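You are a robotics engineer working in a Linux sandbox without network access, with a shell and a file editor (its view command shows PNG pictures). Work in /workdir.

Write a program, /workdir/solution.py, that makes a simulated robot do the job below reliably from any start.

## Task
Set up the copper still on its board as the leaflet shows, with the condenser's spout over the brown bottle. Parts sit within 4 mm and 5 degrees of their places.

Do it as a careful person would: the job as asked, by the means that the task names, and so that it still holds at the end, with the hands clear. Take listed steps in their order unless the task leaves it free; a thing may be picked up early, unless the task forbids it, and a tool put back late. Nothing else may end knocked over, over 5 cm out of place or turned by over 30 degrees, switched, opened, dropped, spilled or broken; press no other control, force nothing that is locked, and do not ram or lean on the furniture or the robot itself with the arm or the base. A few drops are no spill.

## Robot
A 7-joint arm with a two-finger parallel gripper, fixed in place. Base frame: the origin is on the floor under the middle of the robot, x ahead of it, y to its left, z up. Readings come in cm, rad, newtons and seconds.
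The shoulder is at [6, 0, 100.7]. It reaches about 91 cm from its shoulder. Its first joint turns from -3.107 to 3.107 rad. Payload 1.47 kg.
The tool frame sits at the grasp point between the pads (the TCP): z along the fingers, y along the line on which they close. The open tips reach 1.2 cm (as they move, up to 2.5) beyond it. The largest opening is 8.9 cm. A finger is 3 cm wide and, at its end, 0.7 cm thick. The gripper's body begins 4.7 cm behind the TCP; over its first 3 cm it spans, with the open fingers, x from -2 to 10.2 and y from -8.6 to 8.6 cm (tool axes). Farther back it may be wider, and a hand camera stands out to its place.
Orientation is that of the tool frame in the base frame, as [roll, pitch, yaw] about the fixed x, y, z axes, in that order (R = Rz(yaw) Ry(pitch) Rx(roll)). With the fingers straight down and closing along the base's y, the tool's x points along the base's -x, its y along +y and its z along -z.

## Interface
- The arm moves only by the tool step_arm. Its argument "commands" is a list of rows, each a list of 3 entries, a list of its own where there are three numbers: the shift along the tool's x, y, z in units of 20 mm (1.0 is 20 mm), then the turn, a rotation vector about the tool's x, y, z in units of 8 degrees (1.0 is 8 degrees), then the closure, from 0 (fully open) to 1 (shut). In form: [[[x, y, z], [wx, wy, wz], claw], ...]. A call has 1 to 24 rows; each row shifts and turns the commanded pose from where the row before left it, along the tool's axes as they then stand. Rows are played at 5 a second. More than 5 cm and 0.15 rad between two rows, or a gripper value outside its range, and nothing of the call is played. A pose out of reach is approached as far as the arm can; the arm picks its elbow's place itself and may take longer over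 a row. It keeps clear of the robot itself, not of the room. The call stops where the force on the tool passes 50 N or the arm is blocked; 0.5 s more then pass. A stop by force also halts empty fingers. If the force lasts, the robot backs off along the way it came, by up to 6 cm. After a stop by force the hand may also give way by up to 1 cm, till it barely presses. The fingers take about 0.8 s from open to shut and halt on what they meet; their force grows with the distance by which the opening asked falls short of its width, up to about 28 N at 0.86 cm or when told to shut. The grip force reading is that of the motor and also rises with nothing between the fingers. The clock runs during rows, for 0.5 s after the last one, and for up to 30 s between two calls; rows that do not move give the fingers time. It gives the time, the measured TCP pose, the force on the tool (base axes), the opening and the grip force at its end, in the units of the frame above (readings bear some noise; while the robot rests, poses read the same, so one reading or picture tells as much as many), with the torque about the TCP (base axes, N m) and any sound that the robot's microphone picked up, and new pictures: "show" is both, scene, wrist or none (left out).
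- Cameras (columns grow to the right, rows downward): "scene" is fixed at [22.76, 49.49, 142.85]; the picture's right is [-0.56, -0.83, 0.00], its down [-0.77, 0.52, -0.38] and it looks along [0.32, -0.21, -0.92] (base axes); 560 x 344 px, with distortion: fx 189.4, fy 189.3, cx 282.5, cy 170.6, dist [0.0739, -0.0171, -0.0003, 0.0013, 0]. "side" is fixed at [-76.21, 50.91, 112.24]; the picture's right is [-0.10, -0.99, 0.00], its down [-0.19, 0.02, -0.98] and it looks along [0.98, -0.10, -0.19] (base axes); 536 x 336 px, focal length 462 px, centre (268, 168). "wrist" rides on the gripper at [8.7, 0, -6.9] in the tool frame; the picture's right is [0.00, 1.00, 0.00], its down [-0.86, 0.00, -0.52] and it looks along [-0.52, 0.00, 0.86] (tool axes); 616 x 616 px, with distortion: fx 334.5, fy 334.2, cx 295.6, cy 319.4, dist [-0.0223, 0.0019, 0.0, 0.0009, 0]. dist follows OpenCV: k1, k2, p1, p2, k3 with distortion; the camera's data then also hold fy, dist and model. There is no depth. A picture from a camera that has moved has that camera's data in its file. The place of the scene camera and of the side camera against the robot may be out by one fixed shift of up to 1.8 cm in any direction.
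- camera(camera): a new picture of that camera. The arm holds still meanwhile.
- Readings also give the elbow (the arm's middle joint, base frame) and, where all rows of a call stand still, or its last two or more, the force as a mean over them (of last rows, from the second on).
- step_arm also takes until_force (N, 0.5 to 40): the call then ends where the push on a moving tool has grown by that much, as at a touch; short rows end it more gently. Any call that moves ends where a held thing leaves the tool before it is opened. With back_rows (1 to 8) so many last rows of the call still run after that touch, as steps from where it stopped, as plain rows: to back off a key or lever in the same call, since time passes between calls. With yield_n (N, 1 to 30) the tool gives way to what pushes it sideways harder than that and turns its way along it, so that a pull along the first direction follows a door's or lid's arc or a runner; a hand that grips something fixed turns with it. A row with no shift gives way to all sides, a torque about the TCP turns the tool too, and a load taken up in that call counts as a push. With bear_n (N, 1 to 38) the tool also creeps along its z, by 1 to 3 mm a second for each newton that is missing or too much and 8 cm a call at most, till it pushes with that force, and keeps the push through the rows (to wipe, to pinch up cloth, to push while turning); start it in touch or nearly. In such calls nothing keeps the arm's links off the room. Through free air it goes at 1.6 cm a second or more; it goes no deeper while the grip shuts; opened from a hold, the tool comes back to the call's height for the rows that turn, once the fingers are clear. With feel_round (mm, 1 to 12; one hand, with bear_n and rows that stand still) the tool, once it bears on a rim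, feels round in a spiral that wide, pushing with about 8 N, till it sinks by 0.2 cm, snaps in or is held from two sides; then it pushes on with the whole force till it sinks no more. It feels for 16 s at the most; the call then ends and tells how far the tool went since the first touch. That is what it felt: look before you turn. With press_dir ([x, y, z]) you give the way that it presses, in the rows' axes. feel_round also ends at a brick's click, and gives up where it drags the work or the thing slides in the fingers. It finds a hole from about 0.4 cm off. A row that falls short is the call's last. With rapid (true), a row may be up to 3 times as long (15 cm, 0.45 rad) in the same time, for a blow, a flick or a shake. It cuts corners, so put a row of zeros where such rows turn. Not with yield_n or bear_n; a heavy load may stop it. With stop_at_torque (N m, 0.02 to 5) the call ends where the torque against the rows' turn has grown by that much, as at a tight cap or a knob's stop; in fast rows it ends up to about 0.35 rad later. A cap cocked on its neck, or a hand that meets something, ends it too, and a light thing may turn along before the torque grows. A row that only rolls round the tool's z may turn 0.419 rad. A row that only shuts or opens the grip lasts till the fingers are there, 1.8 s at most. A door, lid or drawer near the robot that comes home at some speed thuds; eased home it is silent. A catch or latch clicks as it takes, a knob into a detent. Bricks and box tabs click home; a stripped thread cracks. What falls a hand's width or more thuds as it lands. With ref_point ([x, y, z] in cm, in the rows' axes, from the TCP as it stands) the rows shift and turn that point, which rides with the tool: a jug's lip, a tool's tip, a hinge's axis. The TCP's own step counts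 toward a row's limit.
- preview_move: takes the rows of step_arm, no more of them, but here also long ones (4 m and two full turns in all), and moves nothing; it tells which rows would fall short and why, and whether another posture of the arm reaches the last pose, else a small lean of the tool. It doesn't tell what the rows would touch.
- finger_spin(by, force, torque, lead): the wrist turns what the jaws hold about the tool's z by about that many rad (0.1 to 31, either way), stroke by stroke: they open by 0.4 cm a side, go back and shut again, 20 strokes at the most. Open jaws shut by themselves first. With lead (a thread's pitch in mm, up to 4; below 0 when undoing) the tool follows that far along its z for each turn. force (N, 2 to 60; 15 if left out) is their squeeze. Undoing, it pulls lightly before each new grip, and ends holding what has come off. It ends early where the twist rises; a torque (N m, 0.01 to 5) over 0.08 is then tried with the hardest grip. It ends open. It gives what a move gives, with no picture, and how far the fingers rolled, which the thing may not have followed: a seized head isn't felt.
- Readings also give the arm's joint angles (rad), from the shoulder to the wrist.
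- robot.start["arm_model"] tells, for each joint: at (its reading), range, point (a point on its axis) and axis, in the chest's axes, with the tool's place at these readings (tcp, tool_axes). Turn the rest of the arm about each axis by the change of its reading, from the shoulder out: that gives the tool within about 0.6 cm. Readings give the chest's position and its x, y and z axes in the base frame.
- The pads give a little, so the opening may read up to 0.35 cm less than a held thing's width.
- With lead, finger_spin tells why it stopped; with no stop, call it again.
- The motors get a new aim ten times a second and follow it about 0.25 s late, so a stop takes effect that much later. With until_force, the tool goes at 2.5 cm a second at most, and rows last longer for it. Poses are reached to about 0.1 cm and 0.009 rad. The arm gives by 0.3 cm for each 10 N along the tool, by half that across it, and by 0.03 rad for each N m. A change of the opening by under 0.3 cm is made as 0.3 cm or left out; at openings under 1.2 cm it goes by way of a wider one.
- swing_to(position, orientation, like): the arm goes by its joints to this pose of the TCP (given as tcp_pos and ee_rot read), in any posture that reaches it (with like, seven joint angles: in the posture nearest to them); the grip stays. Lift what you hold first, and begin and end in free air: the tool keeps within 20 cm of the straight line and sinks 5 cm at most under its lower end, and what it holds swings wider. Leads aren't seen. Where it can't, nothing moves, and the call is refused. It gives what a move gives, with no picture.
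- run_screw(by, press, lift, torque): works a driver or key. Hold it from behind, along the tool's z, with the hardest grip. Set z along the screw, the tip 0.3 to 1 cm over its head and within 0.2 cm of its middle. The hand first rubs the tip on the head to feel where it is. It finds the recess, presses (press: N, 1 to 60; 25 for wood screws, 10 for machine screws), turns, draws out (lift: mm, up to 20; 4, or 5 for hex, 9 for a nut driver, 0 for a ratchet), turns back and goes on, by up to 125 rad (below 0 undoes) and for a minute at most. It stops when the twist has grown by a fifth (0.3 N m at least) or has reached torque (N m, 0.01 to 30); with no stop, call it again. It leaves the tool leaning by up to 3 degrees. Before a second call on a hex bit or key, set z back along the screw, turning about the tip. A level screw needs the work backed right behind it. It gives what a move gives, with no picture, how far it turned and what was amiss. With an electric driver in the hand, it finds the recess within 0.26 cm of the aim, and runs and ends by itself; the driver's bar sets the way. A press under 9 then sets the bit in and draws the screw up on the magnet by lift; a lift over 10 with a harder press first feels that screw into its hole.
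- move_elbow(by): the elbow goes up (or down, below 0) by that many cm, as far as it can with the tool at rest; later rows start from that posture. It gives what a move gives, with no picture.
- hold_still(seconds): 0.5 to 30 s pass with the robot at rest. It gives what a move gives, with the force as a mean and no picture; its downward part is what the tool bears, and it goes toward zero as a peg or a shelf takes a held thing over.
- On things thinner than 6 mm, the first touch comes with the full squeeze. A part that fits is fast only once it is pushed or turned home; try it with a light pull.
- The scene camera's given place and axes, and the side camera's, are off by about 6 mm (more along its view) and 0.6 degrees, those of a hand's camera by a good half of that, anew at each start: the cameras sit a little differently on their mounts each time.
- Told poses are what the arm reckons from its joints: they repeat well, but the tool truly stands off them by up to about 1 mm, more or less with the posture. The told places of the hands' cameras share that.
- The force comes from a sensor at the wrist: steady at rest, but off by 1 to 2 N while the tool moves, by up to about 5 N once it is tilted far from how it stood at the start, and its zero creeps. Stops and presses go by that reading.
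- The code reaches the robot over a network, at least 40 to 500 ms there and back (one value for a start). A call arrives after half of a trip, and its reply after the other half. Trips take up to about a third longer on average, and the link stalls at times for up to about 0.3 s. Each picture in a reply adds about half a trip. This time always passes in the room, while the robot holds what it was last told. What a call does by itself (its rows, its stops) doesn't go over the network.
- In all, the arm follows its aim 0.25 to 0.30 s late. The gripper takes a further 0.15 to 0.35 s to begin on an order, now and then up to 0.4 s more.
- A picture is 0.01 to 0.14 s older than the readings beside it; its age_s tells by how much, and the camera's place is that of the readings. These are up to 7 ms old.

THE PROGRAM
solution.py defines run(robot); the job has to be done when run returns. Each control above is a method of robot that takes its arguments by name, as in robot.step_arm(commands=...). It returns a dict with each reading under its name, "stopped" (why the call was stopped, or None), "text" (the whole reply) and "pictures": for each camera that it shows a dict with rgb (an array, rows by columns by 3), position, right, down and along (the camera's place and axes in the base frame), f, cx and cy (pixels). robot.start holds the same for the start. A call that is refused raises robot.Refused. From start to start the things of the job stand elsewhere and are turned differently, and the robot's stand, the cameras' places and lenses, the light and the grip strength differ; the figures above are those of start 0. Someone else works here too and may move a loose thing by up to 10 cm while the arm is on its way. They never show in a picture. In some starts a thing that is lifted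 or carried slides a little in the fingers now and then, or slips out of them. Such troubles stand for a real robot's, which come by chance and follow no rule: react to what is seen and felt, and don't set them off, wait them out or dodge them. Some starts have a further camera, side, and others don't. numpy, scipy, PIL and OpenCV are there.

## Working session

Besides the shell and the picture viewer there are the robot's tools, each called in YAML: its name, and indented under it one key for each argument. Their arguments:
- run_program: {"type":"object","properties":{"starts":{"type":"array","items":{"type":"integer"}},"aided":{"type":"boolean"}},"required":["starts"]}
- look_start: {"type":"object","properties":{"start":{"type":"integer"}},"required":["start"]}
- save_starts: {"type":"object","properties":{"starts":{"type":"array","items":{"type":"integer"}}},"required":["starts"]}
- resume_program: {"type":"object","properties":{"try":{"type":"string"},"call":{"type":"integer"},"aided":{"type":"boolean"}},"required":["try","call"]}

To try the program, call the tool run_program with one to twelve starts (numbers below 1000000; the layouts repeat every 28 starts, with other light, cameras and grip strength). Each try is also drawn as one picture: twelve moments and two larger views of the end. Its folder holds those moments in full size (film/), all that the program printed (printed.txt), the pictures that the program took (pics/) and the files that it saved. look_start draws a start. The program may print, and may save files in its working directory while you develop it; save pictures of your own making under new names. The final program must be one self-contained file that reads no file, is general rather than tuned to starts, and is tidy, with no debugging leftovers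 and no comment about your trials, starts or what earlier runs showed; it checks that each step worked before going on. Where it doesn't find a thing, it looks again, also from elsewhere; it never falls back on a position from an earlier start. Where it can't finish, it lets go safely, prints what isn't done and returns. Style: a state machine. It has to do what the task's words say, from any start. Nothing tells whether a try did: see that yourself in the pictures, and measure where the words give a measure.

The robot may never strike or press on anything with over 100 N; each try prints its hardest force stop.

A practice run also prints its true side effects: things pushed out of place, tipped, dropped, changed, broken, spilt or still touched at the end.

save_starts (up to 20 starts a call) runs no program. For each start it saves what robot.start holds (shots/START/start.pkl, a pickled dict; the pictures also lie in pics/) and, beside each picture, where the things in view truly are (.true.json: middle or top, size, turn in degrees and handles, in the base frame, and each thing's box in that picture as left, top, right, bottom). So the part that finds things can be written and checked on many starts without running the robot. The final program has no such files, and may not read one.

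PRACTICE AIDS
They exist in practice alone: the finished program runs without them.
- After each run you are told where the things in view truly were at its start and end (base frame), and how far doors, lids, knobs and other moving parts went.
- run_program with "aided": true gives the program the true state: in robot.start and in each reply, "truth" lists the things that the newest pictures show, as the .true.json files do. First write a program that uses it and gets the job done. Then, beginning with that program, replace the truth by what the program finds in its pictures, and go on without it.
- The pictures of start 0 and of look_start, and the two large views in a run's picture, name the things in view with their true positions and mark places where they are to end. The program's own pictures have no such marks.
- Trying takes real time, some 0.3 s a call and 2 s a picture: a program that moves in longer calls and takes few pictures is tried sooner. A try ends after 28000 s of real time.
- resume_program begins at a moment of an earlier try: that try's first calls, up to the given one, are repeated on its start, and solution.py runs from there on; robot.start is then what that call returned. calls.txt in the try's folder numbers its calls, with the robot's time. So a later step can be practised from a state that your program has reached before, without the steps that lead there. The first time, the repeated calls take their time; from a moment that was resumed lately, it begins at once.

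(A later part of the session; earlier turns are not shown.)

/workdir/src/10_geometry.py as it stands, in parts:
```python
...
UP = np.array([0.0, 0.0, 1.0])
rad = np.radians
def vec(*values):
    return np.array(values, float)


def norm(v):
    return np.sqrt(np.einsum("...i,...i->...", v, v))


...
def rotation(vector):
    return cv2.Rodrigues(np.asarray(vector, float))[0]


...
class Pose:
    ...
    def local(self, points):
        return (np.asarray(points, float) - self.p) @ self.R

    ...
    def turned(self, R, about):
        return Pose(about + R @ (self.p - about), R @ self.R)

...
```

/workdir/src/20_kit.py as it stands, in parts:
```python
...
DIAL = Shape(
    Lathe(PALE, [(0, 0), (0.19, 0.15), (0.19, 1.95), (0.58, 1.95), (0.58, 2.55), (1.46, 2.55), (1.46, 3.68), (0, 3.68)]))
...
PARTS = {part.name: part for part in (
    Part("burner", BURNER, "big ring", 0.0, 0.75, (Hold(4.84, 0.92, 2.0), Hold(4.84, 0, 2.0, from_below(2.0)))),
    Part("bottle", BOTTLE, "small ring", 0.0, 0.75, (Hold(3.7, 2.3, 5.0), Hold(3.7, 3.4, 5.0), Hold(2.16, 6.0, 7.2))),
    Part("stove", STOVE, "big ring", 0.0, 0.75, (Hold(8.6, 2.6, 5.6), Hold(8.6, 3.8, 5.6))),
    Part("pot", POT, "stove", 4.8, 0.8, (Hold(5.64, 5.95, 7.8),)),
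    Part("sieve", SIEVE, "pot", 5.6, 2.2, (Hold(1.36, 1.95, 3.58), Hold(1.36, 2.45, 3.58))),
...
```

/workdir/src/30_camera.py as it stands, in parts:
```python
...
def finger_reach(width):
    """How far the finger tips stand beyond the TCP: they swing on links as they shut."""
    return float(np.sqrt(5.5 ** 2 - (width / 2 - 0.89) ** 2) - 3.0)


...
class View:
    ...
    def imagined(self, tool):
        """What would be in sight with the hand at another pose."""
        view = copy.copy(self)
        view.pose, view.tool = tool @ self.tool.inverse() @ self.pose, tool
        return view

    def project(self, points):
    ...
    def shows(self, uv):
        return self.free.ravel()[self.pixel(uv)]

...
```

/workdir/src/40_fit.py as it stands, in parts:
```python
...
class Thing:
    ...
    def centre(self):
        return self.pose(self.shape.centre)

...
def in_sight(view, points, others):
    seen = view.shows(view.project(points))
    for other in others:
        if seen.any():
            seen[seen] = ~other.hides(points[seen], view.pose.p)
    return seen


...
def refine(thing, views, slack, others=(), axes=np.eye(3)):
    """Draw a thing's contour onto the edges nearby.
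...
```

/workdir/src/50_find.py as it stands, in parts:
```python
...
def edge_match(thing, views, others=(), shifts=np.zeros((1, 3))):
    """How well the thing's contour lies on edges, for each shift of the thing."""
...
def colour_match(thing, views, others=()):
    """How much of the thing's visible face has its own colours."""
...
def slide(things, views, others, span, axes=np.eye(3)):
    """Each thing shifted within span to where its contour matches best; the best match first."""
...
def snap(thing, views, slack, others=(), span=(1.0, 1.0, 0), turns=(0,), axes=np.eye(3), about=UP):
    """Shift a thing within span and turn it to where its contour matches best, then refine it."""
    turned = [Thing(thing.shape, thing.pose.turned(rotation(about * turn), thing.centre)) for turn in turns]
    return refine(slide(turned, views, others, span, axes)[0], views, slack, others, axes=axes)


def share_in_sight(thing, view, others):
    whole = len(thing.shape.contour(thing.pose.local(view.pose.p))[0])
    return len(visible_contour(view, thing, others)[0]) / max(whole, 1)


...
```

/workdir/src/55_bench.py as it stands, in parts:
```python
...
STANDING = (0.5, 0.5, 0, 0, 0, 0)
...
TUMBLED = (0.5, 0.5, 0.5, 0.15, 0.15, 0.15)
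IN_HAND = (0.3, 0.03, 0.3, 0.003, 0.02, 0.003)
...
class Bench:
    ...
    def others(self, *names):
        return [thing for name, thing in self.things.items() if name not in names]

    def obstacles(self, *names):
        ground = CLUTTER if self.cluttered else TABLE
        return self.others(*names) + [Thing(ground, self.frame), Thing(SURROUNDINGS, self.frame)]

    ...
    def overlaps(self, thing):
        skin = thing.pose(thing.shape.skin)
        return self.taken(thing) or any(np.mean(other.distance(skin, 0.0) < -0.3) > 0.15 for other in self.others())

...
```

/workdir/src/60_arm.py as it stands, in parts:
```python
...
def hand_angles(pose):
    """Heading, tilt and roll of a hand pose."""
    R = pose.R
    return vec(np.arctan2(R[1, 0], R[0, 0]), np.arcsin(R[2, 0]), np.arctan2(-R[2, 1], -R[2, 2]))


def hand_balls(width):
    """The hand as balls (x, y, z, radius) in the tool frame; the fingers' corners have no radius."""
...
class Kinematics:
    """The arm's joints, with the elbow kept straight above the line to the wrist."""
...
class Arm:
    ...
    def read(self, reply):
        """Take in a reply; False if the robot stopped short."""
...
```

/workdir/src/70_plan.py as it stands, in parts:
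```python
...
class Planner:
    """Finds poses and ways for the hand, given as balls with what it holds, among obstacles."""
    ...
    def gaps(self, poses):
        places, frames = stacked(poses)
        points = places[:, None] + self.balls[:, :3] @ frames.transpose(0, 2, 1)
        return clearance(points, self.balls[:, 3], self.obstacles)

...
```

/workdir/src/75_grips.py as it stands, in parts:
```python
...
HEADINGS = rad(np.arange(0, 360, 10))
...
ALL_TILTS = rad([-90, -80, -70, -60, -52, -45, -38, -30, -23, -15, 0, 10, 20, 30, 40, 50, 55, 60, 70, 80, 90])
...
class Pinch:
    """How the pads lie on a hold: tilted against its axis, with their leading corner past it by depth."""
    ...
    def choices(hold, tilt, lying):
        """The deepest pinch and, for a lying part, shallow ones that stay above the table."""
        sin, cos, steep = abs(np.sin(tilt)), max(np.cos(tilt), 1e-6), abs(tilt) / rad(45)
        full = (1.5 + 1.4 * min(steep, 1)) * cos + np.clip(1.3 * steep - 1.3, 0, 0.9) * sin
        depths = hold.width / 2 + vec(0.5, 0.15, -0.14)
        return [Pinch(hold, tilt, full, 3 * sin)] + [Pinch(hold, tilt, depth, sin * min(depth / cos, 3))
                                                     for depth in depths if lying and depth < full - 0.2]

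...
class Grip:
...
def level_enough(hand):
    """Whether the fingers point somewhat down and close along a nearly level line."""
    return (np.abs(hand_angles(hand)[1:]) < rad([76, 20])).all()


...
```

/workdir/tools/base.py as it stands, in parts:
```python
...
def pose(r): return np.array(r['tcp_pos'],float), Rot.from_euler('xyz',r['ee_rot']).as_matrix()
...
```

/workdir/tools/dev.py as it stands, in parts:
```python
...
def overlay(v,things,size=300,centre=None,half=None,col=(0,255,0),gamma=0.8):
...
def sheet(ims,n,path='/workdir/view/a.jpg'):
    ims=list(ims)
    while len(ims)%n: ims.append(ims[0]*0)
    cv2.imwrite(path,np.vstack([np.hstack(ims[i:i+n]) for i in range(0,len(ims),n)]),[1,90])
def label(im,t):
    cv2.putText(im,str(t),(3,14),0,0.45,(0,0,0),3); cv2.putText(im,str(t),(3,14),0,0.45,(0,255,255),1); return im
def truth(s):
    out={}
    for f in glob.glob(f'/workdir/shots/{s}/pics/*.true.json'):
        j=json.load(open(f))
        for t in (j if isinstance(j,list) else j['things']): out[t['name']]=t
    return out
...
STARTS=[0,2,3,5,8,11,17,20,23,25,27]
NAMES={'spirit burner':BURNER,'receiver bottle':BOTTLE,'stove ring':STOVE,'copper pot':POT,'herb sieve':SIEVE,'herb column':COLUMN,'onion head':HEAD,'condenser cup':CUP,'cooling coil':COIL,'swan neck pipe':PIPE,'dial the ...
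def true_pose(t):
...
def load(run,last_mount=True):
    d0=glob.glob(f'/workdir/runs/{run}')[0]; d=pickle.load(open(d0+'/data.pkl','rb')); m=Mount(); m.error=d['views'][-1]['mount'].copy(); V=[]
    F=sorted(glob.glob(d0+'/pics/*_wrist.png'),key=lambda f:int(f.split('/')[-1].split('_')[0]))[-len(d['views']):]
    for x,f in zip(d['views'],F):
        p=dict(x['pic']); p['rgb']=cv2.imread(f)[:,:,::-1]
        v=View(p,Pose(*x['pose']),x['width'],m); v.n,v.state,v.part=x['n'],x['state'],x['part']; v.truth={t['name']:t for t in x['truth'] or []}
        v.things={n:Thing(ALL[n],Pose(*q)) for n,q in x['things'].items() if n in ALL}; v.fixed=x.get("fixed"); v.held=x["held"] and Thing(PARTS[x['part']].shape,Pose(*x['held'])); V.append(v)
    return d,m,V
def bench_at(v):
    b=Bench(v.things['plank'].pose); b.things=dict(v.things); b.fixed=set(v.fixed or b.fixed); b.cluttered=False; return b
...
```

```bash
cd /workdir; python tools/brief.py 017 40
```

```text
== 017_start0 calls 298 t 589 swings 11 The still is set up.
23  identify>choose missing [] fallen [('thermometer', 37)]
157 column align>seat refit [-0.   -0.01 -0.24] column lean 0 err [-0.16  0.11  0.13] tilt 0 yaw 91
== 017_start1 calls 570 t 1105 swings 33 Not in place: thermometer. Reason: the thermometer doesn't get to its place.
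24 thermometer choose>approach thermometer PARK cost 0.8 hand [ 3. -0. -0.]
    #43 step_arm until 4.0 off [0.03 0.01 1.  ] F [ 0.  -0.2  0.5] w 3.0 foot 0.00 | stopped in row 15: touch; the commanded pose now lies on the row's line, as far along as the tool got
53 thermometer check>look_again  missing ['thermometer']
69 thermometer identify>choose missing [] fallen [('thermometer', 91)]
108 bottle align>seat refit [ 0.01 -0.02  0.18] bottle lean 0 err [ 0.02  0.21 -0.13] tilt 0 yaw -3
117 stove approach>look_again stove lean 0 err [-0.12  0.06 -0.12] tilt 0 yaw -91 at [-1.53 29.2   0.  ] missing ['pot']
126 stove identify>choose missing [] fallen [('thermometer', 91)]
217 thermometer choose>approach thermometer PARK cost 1.2 hand [-6. -1. -0.]
222 thermometer approach>choose thermometer lean 82 err [-1.61  0.18  2.37] tilt 92 yaw -43 at [ 3.05 21.    1.89]
222 thermometer choose>approach thermometer PARK cost 1.3 hand [-6.  8. -3.]
    #240 step_arm until 4.0 off [-0.02  0.05  0.97] F [ 0.3 -0.4  0.3] w 2.96 foot 1.42 | stopped in row 15: touch; the commanded pose now lies on the row's line, as far along as the tool got
249 thermometer check>choose thermometer lean 93 err [-1.33  1.36  2.12] tilt 92 yaw 21 at [-13.64  27.44   1.64]
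291 cup align>seat refit [ 0.06  0.02 -0.02] cup lean 1 err [ 0.03  0.14 -0.11] tilt 0 yaw -2
349 thermometer choose>approach thermometer PARK cost 1.1 hand [-49.  -3.  -0.]
    #368 step_arm until 4.0 off [-0.06  0.06  1.16] F [ 0.3 -0.7  1. ] w 2.96 foot 1.63 | stopped in row 13: touch; the commanded pose now lies on the row's line, as far along as the tool got
381 thermometer reach>look_again  missing ['thermometer']
395 thermometer identify>choose missing [] fallen [('thermometer', 92)]
    #404 step_arm until 4.0 off [ 0.03 -0.42  0.66] F [-0.2 -0.2  0.9] w 4.52  | stopped in row 16: touch; the commanded pose now lies on the row's line, as far along as the tool got
405 thermometer reach>look_again  missing ['thermometer']
414 thermometer identify>choose missing [] fallen [('thermometer', 91)]
425 thermometer reach>look_again  missing ['thermometer']
433 thermometer identify>choose missing [] fallen [('thermometer', 92)]
444 thermometer reach>look_again  missing ['thermometer']
459 thermometer identify>choose missing [] fallen [('thermometer', 92)]
    #468 step_arm until 4.0 off [ 0.19 -0.07  0.32] F [-0.6 -1.4  1.4] w 4.52  | stopped in row 16: touch; the commanded pose now lies on the row's line, as far along as the tool got
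470 thermometer reach>look_again  missing ['thermometer']
478 thermometer identify>choose missing [] fallen [('thermometer', 92)]
489 thermometer reach>look_again  missing ['thermometer']
504 thermometer identify>choose missing [] fallen [('thermometer', 92)]
514 thermometer reach>look_again  missing ['thermometer']
522 thermometer identify>choose missing [] fallen [('thermometer', 92)]
    #531 step_arm until 4.0 off [ 0.19 -0.12  0.28] F [-0.4 -1.3  1.2] w 4.6  | stopped in row 17: touch; the commanded pose now lies on the row's line, as far along as the tool got
533 thermometer reach>look_again  missing ['thermometer']
541 thermometer identify>choose missing [] fallen [('thermometer', 92)]
553 thermometer reach>look_again  missing ['thermometer']
569 thermometer identify>choose missing [] fallen [('thermometer', 91)]
569 thermometer choose>give_up  the thermometer doesn't get to its place
569 thermometer give_up>withdraw 
== 017_start2 calls 292 t 528 swings 11 The still is set up.
== 017_start3 calls 269 t 572 swings 13 Not in place: thermometer. Reason: the hand has no room to take the thermometer.
30  identify>choose missing [] fallen [('thermometer', 93)]
68 bottle align>seat refit [-0.09  0.04  0.5 ] bottle lean 0 err [ 0.    0.12 -0.19] tilt 0 yaw -158
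267 pipe choose>give_up  the hand has no room to take the thermometer
267 pipe give_up>withdraw 
== 017_start9 calls 300 t 527 swings 15 The still is set up.
== 017_start20 calls 353 t 672 swings 21 The still is set up.
26  identify>choose missing [] fallen [('thermometer', 39)]
26 thermometer choose>approach thermometer PARK cost 1.4 hand [41. 11. -4.]
    #45 step_arm until 4.0 off [0.06 0.01 1.04] F [-0.2  0.1  0.1] w 3.04 foot 0.04 | stopped in row 16: touch; the commanded pose now lies on the row's line, as far along as the tool got
55 thermometer check>look_again  missing ['thermometer']
63 thermometer identify>choose missing [] fallen [('thermometer', 65)]
244 cup align>seat refit [-0.11 -0.02  0.67] cup lean 1 err [-0.18  0.14  0.32] tilt 3 yaw 1
250 cup seat>release refit [-0.02 -0.02  0.62] off [0.12 0.03 0.12]
327 thermometer align>seat refit [-0.96 -0.02  0.3 ] thermometer lean 12 err [-0.2  -0.54 -0.22] tilt 2 yaw -99
   thermometer touches 28.84 27.67 27.60
```

```bash
cd /workdir; cat > /tmp/a1.py <<'EOF'
exec(open('/workdir/tools/dev.py').read())
d,m,V=load('017_start1')
ims=[]
r=V[-1].things['rack']; c=r.pose((16.7,0,2))
W=sorted([v for v in V if v.shows(v.project(c))],key=lambda v:norm(v.pose.p-c))[:8]
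for v in W: ims.append(label(overlay(v,[],300,v.project(c),334*3/norm(v.pose.p-c)),'%d %.0f'%(v.n,norm(v.pose.p-c))))
for v in V:
    if v.state=='reach' and v.part=='thermometer' and v.n>200: t=v.things['thermometer']; ims.append(label(overlay(v,[(t.shape,t.pose)],300,v.project(t.centre),110),v.n))
sheet(ims,4)
EOF
python /tmp/a1.py; sed -n '/^ 349/,/^ 444/p' runs/017_start1/log.txt | cut -c1-200
```

```text
 349   633s check     cpu  0.2 -> choose pipe lean 0 err [-0.05  0.04 -0.12] tilt 0 yaw 0 at [-0.03  7.37 17.5 ]
 349   633s choose    cpu  0.0 -> choose 
 349   633s choose    cpu  1.4 -> approach thermometer PARK cost 1.1 hand [-49.  -3.  -0.]
    #351 swing [ 0.04 -0.29  0.6 ] -> [ 0.66 -0.24  0.03]
 357   648s approach  cpu  1.5 -> reach thermometer lean 94 err [-1.29  1.34  2.31] tilt 92 yaw 26 at [-13.61  27.41   1.83]
 360   653s reach     cpu  0.2 -> grasp thermometer lean 94 err [-1.29  1.34  2.29] tilt 92 yaw 28 at [-13.6   27.42   1.81]
 362   656s grasp     cpu  0.0 -> lift w 2.96
 363   658s lift      cpu  0.0 -> put_down 
    #368 step_arm until 4.0 off [-0.06  0.06  1.16] F [ 0.3 -0.7  1. ] w 2.96 foot 1.63 | stopped in row 13: touch; the commanded pose now lies on the row's line, as far along as the tool got
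 368   666s put_down  cpu  0.3 -> release 
 370   669s release   cpu  0.0 -> check 
 371   669s check     cpu  0.1 -> choose thermometer lean 93 err [-1.09  1.59  2.14] tilt 92 yaw 19 at [-0.59 30.52  1.66]
 371   669s choose    cpu  0.8 -> approach thermometer cost 2.3 hand [-56. -23.  -0.]
 377   681s approach  cpu  1.8 -> reach thermometer lean 95 err [-1.16  1.49  2.38] tilt 92 yaw 31 at [-0.66 30.42  1.91]
 381   689s reach     cpu  0.2 -> look_again  missing ['thermometer']
 389   702s look_again cpu  1.2 -> identify 
 395   719s identify  cpu 10.1 -> choose missing [] fallen [('thermometer', 92)]
 395   719s choose    cpu  0.8 -> approach thermometer cost 2.2 hand [-56. -22.  -0.]
    #398 swing [ 1.06  0.23 -0.52] -> [0.58 0.2  0.  ]
 402   740s approach  cpu  2.1 -> reach thermometer lean 94 err [-1.14  1.52  2.35] tilt 92 yaw 17 at [-0.65 30.45  1.88]
    #404 step_arm until 4.0 off [ 0.03 -0.42  0.66] F [-0.2 -0.2  0.9] w 4.52  | stopped in row 16: touch; the commanded pose now lies on the row's line, as far along as the tool got
 405   747s reach     cpu  0.0 -> look_again  missing ['thermometer']
    #410 swing [0.24 0.16 0.33] -> [0.52 0.16 0.02]
 414   761s look_again cpu  1.0 -> identify 
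 414   761s identify  cpu  2.4 -> choose missing [] fallen [('thermometer', 91)]
 414   761s choose    cpu  0.9 -> approach thermometer cost 1.9 hand [-57. -21.  -0.]
    #415 swing [ 1.    0.17 -0.39] -> [0.62 0.16 0.02]
 421   779s approach  cpu  1.9 -> reach thermometer lean 95 err [-1.14  1.53  2.35] tilt 92 yaw 92 at [-0.64 30.46  1.87]
 425   787s reach     cpu  0.2 -> look_again  missing ['thermometer']
 433   800s look_again cpu  1.3 -> identify 
 433   800s identify  cpu  3.6 -> choose missing [] fallen [('thermometer', 92)]
 433   800s choose    cpu  0.8 -> approach thermometer cost 2.0 hand [-56. -22.  -0.]
    #434 swing [ 1.06  0.17 -0.45] -> [ 0.64  0.16 -0.  ]
 440   819s approach  cpu  1.7 -> reach thermometer lean 93 err [-1.15  1.51  2.27] tilt 92 yaw 93 at [-0.65 30.45  1.8 ]
 444   827s reach     cpu  0.2 -> look_again  missing ['thermometer']
```

View /workdir/view/a.jpg

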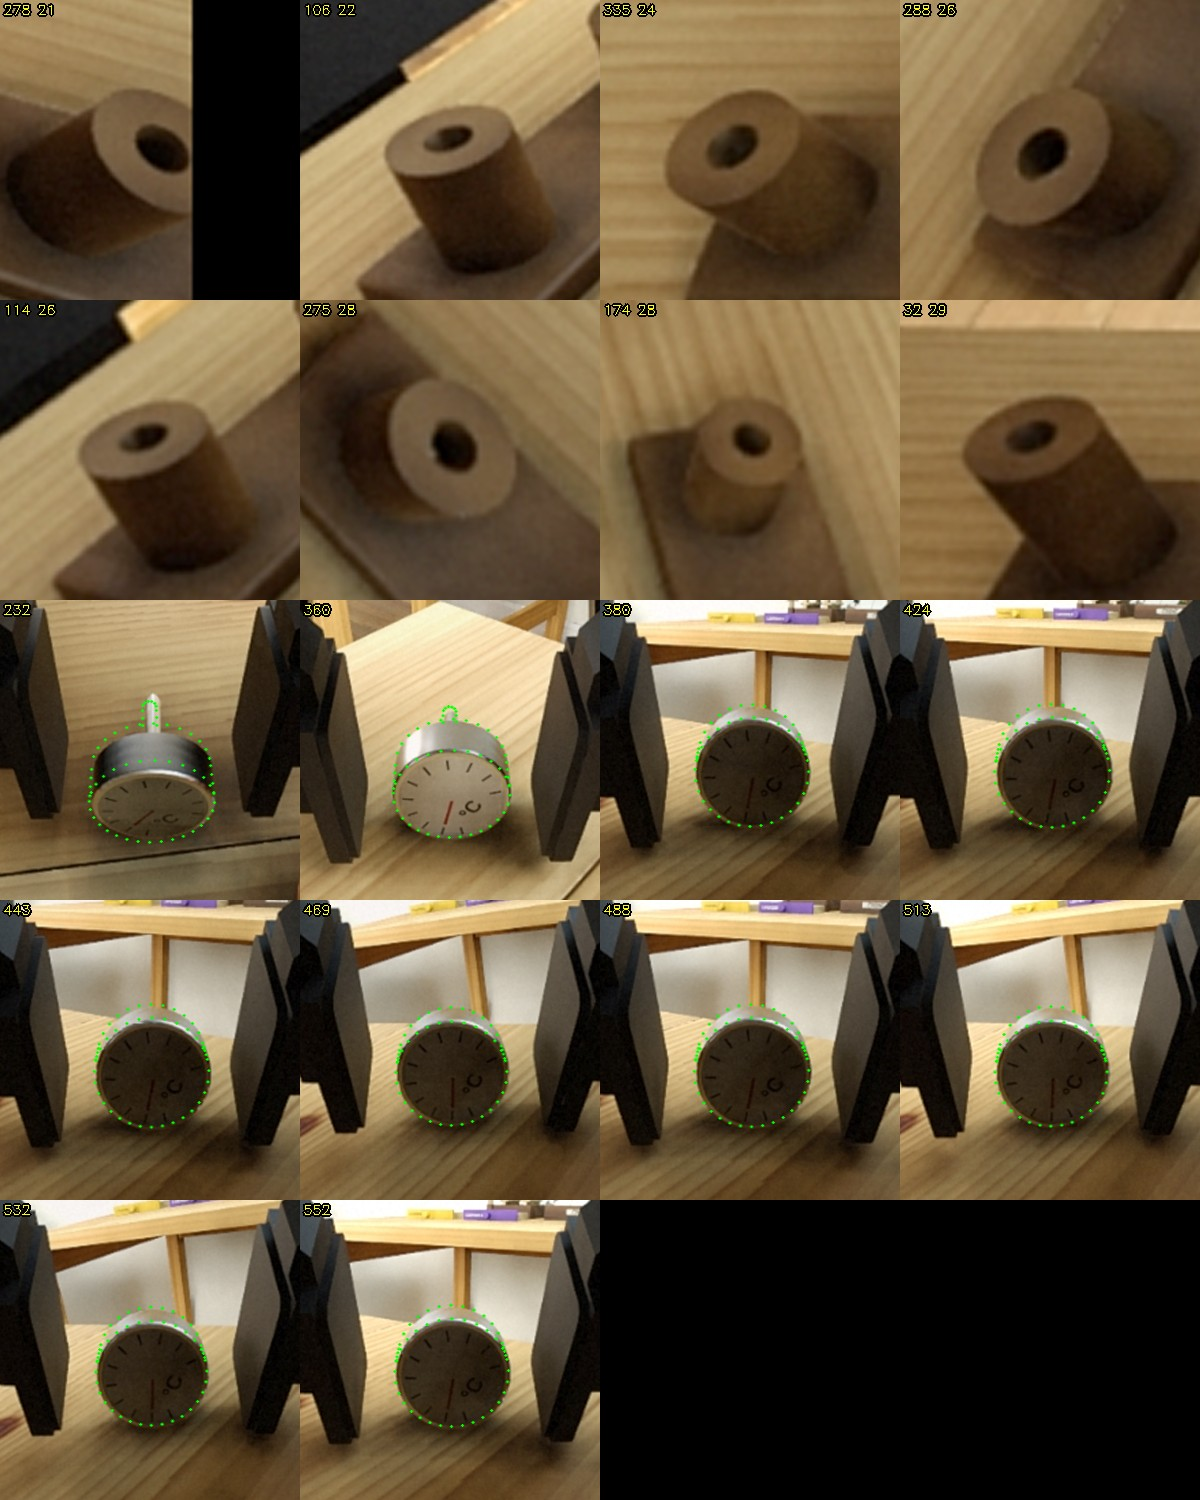

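```bash
cd /workdir; cat > /tmp/a2.py <<'EOF'
exec(open('/workdir/tools/dev.py').read())
d,m,V=load('017_start1')
for c in d['calls']:
    if c['n'] in (379,404,423,468,487,531,551):
        P=Pose(*c['pose']); A=Pose(*c['aim']); B=hand_balls(c['width']); 
        print(c['n'],c['stopped'] and 'stop',c['width'],(P(B[:,:3])[:,2]-B[:,3]).min().round(2),(A(B[:,:3])[:,2]-B[:,3]).min().round(2),np.degrees(hand_angles(P)),c['force'],np.array(c['joints']))
print(V[-1].things['plank'].pose.p)
for v in V:
    if v.state=='reach':
        b=bench_at(v); t=b.things[v.part]; o=b.others(v.part)
        f=snap(t,[v],TUMBLED if not t.upright else STANDING,o,(.5,.5,0))
        print(v.n,v.part,'edge %.2f col %.2f'%(edge_match(f,[v],o)[0],colour_match(f,[v],o)))
# absent parts: views after the part has gone
rng=np.random.default_rng(0); E=[]
for v in V[::3]:
    b=bench_at(v) if v.things else None
    if not b: continue
    for n in PARTS:
        for k in range(6):
            t=Thing(PARTS[n].shape,Pose(b.frame((rng.uniform(-18,15),rng.uniform(-30,30),0)))); o=b.others()
            if share_in_sight(t,v,o)>.7 and not b.overlaps(t):
                f=snap(t,[v],STANDING,o,(.5,.5,0)); E.append((edge_match(f,[v],o)[0],colour_match(f,[v],o)))
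E=np.array(E); print(len(E),np.percentile(E[:,0],[50,90,99,100]))
EOF
python /tmp/a2.py
```

```text
379 None 4.52 73.07 73.15 [-55.18 -24.92   0.09] [0.1, -0.8, 0.4] [0.14 0.56 0.28 1.98 0.41 0.76 1.03]
404 stop 4.52 72.97 72.3 [-48.47 -22.8   21.  ] [-0.2, -0.2, 0.9] [0.07 0.43 0.37 2.24 0.93 0.41 0.47]
423 None 4.52 73.01 73.14 [-56.49 -24.41   0.03] [0.3, -0.7, 0.3] [0.38 0.53 0.03 1.98 0.58 0.8  0.94]
468 stop 4.52 72.97 72.64 [-59.7  -24.52 -10.12] [-0.6, -1.4, 1.4] [0.26 0.63 0.15 1.8  0.36 0.99 1.16]
487 None 4.56 73.09 73.16 [-55.81 -24.01   0.38] [0.3, -0.8, 0.4] [0.24 0.54 0.18 1.99 0.48 0.76 1.  ]
531 stop 4.6 72.97 72.68 [-59.13 -24.41 -10.29] [-0.4, -1.3, 1.2] [0.37 0.63 0.02 1.79 0.44 1.03 1.1 ]
551 None 4.6 73.17 73.16 [-55.41 -24.92  -0.03] [0.1, -1.1, 0.2] [0.1  0.56 0.32 1.98 0.38 0.76 1.06]
[48.21 -0.33 72.88]
35 thermometer edge 0.35 col 0.68
76 burner edge 0.35 col 0.75
100 bottle edge 0.30 col 0.55
134 stove edge 0.42 col 0.85
158 pot edge 0.33 col 0.58
179 sieve edge 0.36 col 0.75
202 column edge 0.33 col 0.61
232 thermometer edge 0.22 col 0.26
258 head edge 0.24 col 0.59
281 cup edge 0.31 col 0.56
312 coil edge 0.26 col 0.47
335 pipe edge 0.36 col 0.76
360 thermometer edge 0.35 col 0.33
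380 thermometer edge 0.33 col 0.02
424 thermometer edge 0.30 col 0.03
443 thermometer edge 0.33 col 0.02
469 thermometer edge 0.34 col 0.04
488 thermometer edge 0.32 col 0.03
513 thermometer edge 0.33 col 0.04
532 thermometer edge 0.31 col 0.03
552 thermometer edge 0.31 col 0.03
871 [0.02 0.05 0.09 0.17]
```

```bash
cd /workdir; cat > /tmp/a3.py <<'EOF'
exec(open('/workdir/tools/dev.py').read())
d,m,V=load('017_start3')
v=[v for v in V if v.state=='approach'][0]; b=bench_at(v); t=b.things['thermometer']; kin=Kinematics(d['start'])
print(b.frame.local(t.pose.p),b.frame.local(t.centre),b.frame.R.T@t.pose.axis)
W=sorted([v for v in V if v.shows(v.project(t.centre)) and in_sight(v,t.centre[None],b.others('thermometer'))[0]],key=lambda v:norm(v.pose.p-t.centre))[:8]
sheet([label(overlay(v,[(t.shape,t.pose)],300,v.project(t.centre),334*5/norm(v.pose.p-t.centre),gamma=.6),v.n) for v in W],4)
part=PARTS['thermometer']
for hold in part.holds:
  for tilt in ALL_TILTS:
    for p in Pinch.choices(hold,tilt,True):
        for h in HEADINGS:
            g=Grip(p,h); H=t.pose@g.hand
            if level_enough(H) and abs(hand_angles(H)[2])<.1 and abs(tilt) in rad([90,70,50]):
                ob=b.obstacles('thermometer'); names=[n for n in b.things if n!='thermometer']+['table','sur']
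                G=Planner(kin,hand_balls(hold.opening),ob).gaps([H])[:,0]
                print(part.holds.index(hold),round(np.degrees(tilt)),'%.2f'%p.depth,np.degrees(hand_angles(H)).round(),{n:round(float(x),2) for n,x in zip(names,G) if x<.5})
EOF
python /tmp/a3.py | head -70
```

```text
[  1.86 -13.9    1.59] [  3.49 -14.75   1.5 ] [ 0.88 -0.47 -0.05]
0 -90 0.90 [152.   3.   0.] {'plank': -0.73, 'leaflet': 0.18, 'foot': 0.4}
0 -70 1.67 [152.  23.   0.] {'plank': -0.63, 'leaflet': -3.43, 'foot': 0.08, 'table': -0.19}
0 -70 1.33 [152.  23.   0.] {'plank': -0.37, 'leaflet': -3.34, 'foot': 0.06, 'table': 0.15}
0 50 1.97 [-28. -43.  -0.] {'plank': -0.49, 'leaflet': -3.35, 'foot': -0.48, 'table': -0.49, 'sur': -4.99}
0 50 1.62 [-28. -43.  -0.] {'plank': -0.37, 'leaflet': -3.76, 'foot': -0.11, 'table': -0.12, 'sur': -4.68}
0 50 1.33 [-28. -43.  -0.] {'plank': -0.45, 'leaflet': -4.13, 'foot': 0.19, 'table': 0.18, 'sur': -4.39}
0 70 1.67 [-28. -23.  -0.] {'plank': -0.63, 'leaflet': -3.43, 'foot': 0.08, 'table': -0.19}
0 70 1.33 [-28. -23.  -0.] {'plank': -0.37, 'leaflet': -3.34, 'foot': 0.06, 'table': 0.15}
0 90 0.90 [-28.  -3.  -0.] {'plank': -0.73, 'leaflet': -1.38, 'foot': 0.4}
1 -90 0.90 [152.   3.   0.] {'plank': -0.7, 'leaflet': -0.19, 'foot': 0.38}
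1 -70 1.67 [152.  23.   0.] {'plank': -0.65, 'leaflet': -3.86, 'foot': -0.01, 'table': -0.21}
1 -70 1.33 [152.  23.   0.] {'plank': -0.31, 'leaflet': -3.77, 'foot': -0.05, 'table': 0.13}
1 50 1.97 [-28. -43.  -0.] {'plank': -0.08, 'leaflet': -2.92, 'foot': -0.5, 'table': -0.52, 'sur': -5.43}
1 50 1.62 [-28. -43.  -0.] {'plank': -0.36, 'leaflet': -3.33, 'foot': -0.13, 'table': -0.15, 'sur': -5.12}
1 50 1.33 [-28. -43.  -0.] {'plank': -0.09, 'leaflet': -3.71, 'foot': 0.17, 'table': 0.16, 'sur': -4.83}
1 70 1.67 [-28. -23.  -0.] {'plank': -0.65, 'leaflet': -3.86, 'foot': -0.01, 'table': -0.21}
1 70 1.33 [-28. -23.  -0.] {'plank': -0.31, 'leaflet': -3.77, 'foot': -0.05, 'table': 0.13}
1 90 0.90 [-28.  -3.  -0.] {'plank': -0.7, 'leaflet': -1.8, 'foot': 0.38}
2 -90 0.90 [-28.  -3.  -0.] {'plank': -0.8, 'leaflet': -1.45}
2 -70 1.67 [-28.  17.  -0.] {'plank': -0.61, 'table': 0.01}
2 -70 1.33 [-28.  17.  -0.] {'plank': -0.65, 'table': 0.35}
2 50 1.97 [152. -37.   0.] {'plank': -0.72, 'stand': -0.82, 'small ring': 0.03, 'table': -0.34}
2 50 1.62 [152. -37.   0.] {'plank': -0.73, 'stand': -0.8, 'small ring': 0.43, 'table': -0.0}
2 50 1.33 [152. -37.   0.] {'plank': -0.72, 'stand': -0.72, 'table': 0.27}
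2 70 1.67 [152. -17.   0.] {'plank': -0.61, 'table': 0.01}
2 70 1.33 [152. -17.   0.] {'plank': -0.65, 'table': 0.35}
2 90 0.90 [152.   3.   0.] {'plank': -0.8}
```

View /workdir/view/a.jpg

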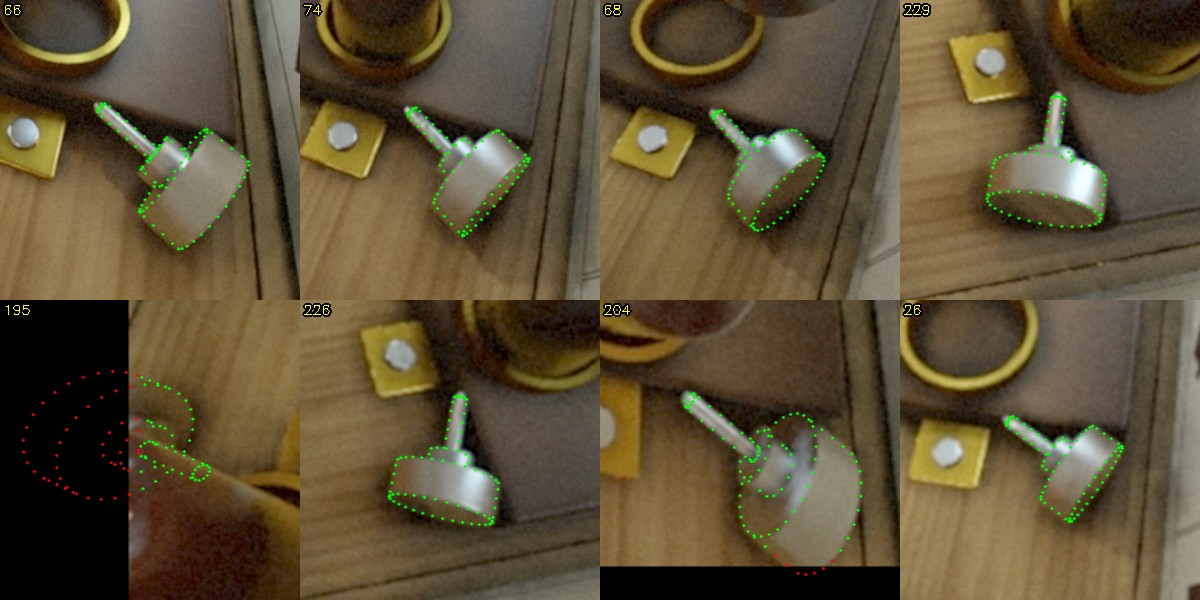

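```bash
cd /workdir; cat > /tmp/a4.py <<'EOF'
exec(open('/workdir/tools/dev.py').read())
d,m,V=load('017_start20')
ims=[]
for v in V:
    if v.part=='thermometer' and v.n>300 and v.state in('reach','carry','seat','approach'):
        t=Thing(DIAL,v.tool@v.held.pose) if v.held else v.things['thermometer']
        T=v.truth.get('dial thermometer',{})
        print(v.n,v.state,np.degrees(hand_angles(v.tool)),'lean',np.degrees(t.pose.lean).round(),T.get('tilt'),t.centre-T.get('centre',0), edge_match(t,[v]))
        ims.append(label(overlay(v,[(t.shape,t.pose)],400,v.project(t.centre),334*3.5/norm(v.pose.p-t.centre),gamma=.6),v.n))
        if v.held and v.state=='carry':
            r=[v.imagined(Pose())]; pivot=UP*finger_reach(v.width)
            for sw in range(-12,13,3):
                f=refine(slide([Thing(DIAL,v.held.pose.turned(rotation(vec(0,rad(sw),0)),pivot))],r,(),(1,0,1.2))[0],r,IN_HAND)
                print('   ',sw,edge_match(f,r), (v.tool@f.pose)(DIAL.centre)-T.get('centre',0), np.degrees((v.tool@f.pose).lean).round())
sheet(ims,3)
EOF
python /tmp/a4.py; grep -n -A22 "^ 30[0-9].*choose.*thermo" runs/017_start20/log.txt | cut -c1-220
```

```text
310 approach [-168.51    0.29    0.21] lean 65.0 62 [ 0.1  -0.01 -0.04] [0.4]
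313 approach [121.52  15.18  -0.09] lean 65.0 62 [ 0.1  -0.01 -0.04] [0.29]
315 approach [-175.1   -22.57    1.01] lean 63.0 62 [ 0.08 -0.05  0.01] [0.38]
318 reach [-176.41  -21.49    0.78] lean 62.0 62 [ 0.08 -0.02  0.02] [0.31]
324 carry [70.13 39.94 -0.21] lean 0.0 2 [-0.02 -0.1   0.55] [0.06]
    -12 [0.41] [-0.07 -0.21 -0.3 ] 12.0
    -9 [0.34] [-0.04 -0.15 -0.27] 9.0
    -6 [0.32] [-0.01 -0.07 -0.39] 6.0
    -3 [0.31] [ 0.02  0.01 -0.45] 3.0
    0 [0.31] [ 0.05  0.1  -0.42] 0.0
    3 [0.3] [ 0.08  0.18 -0.25] 3.0
    6 [0.38] [ 0.11  0.26 -0.24] 6.0
    9 [0.38] [0.12 0.28 0.32] 9.0
    12 [0.32] [ 0.18  0.43 -0.09] 12.0
327 carry [70.13 39.94 -0.21] lean 0.0 2 [-0.01 -0.04  0.56] [0.08]
    -12 [0.43] [-0.08 -0.19 -0.32] 12.0
    -9 [0.34] [-0.04 -0.12 -0.27] 9.0
    -6 [0.35] [-0.01 -0.04 -0.29] 6.0
    -3 [0.33] [ 0.01  0.04 -0.33] 3.0
    0 [0.32] [ 0.05  0.12 -0.31] 0.0
    3 [0.32] [ 0.07  0.2  -0.34] 3.0
    6 [0.41] [0.08 0.24 0.1 ] 6.0
    9 [0.43] [0.1  0.29 0.13] 9.0
    12 [0.4] [ 0.14  0.41 -0.26] 12.0
333 seat [69.84 52.08 -0.02] lean 0.0 10 [-0.1  -0.12 -0.37] [0.41]
152: 307   574s choose    cpu  4.3 -> approach thermometer cost 2.1 hand [-178.  -25.   -0.]
153-    #311 swing [1.05 0.41 0.32] -> [ 1.34  0.4  -0.03]
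154- 315   596s approach  cpu  2.2 -> reach thermometer lean 62 err [1.69 0.06 1.65] tilt 62 yaw -93 at [ 2.49 19.15  0.19]
155- 318   601s reach     cpu  0.2 -> grasp thermometer lean 61 err [1.7  0.03 1.59] tilt 62 yaw -93 at [ 2.48 19.12  0.13]
156- 320   604s grasp     cpu  0.0 -> lift w 2.95
157- 321   606s lift      cpu  0.0 -> carry 
158-    #325 swing [ 1.34 -0.74 -0.39] -> [ 0.9  -0.68  0.  ]
159- 327   618s carry     cpu  0.8 -> align 
160- 327   618s align     cpu  0.4 -> seat refit [-0.96 -0.02  0.3 ] thermometer lean 12 err [-0.2  -0.54 -0.22] tilt 2 yaw -99 | pipe lean 0 err [ 0.15  0.18 -0.05] tilt 2 yaw -1
161-    #332 step_arm until 7.0 off [ 0.02 -0.03  2.12] F [0.2 0.6 0.4] w 2.92 foot 28.84 | stopped in row 13: touch; the commanded pose now lies on the row's line, as far along as the tool got
162-    #337 step_arm until 7.0 off [-0.02  0.    0.98] F [-0.3  0.4  2.2] w 2.92 foot 27.67 | stopped in row 21: touch; the commanded pose now lies on the row's line, as far along as the tool got
163-    #341 step_arm until 7.0 off [ 0.04 -0.1   0.89] F [ 0.  -0.2  2.3] w 2.92 foot 27.60 | stopped in row 22: touch; the commanded pose now lies on the row's line, as far along as the tool got
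164- 341   648s seat      cpu  0.3 -> release off [-0.11 -0.1   0.29]
165- 343   651s release   cpu  0.0 -> check 
166- 344   651s check     cpu  0.2 -> choose thermometer lean 0 err [-0.05  0.06 -0.05] tilt 0 yaw -100 at [-0.07  6.03 27.3 ]
167- 344   651s choose    cpu  0.0 -> choose 
168- 344   651s choose    cpu  0.0 -> inspect 
169-    #347 swing [0.26 0.28 0.83] -> [0.88 0.2  0.04]
170- 351   666s inspect   cpu  1.5 -> withdraw 
171-    #352 swing [ 1.68  0.27 -0.79] -> [1.04 0.2  0.02]
172- 353   672s withdraw  cpu  0.0 -> report 
173- 353   672s report    cpu  0.0 -> None 
```

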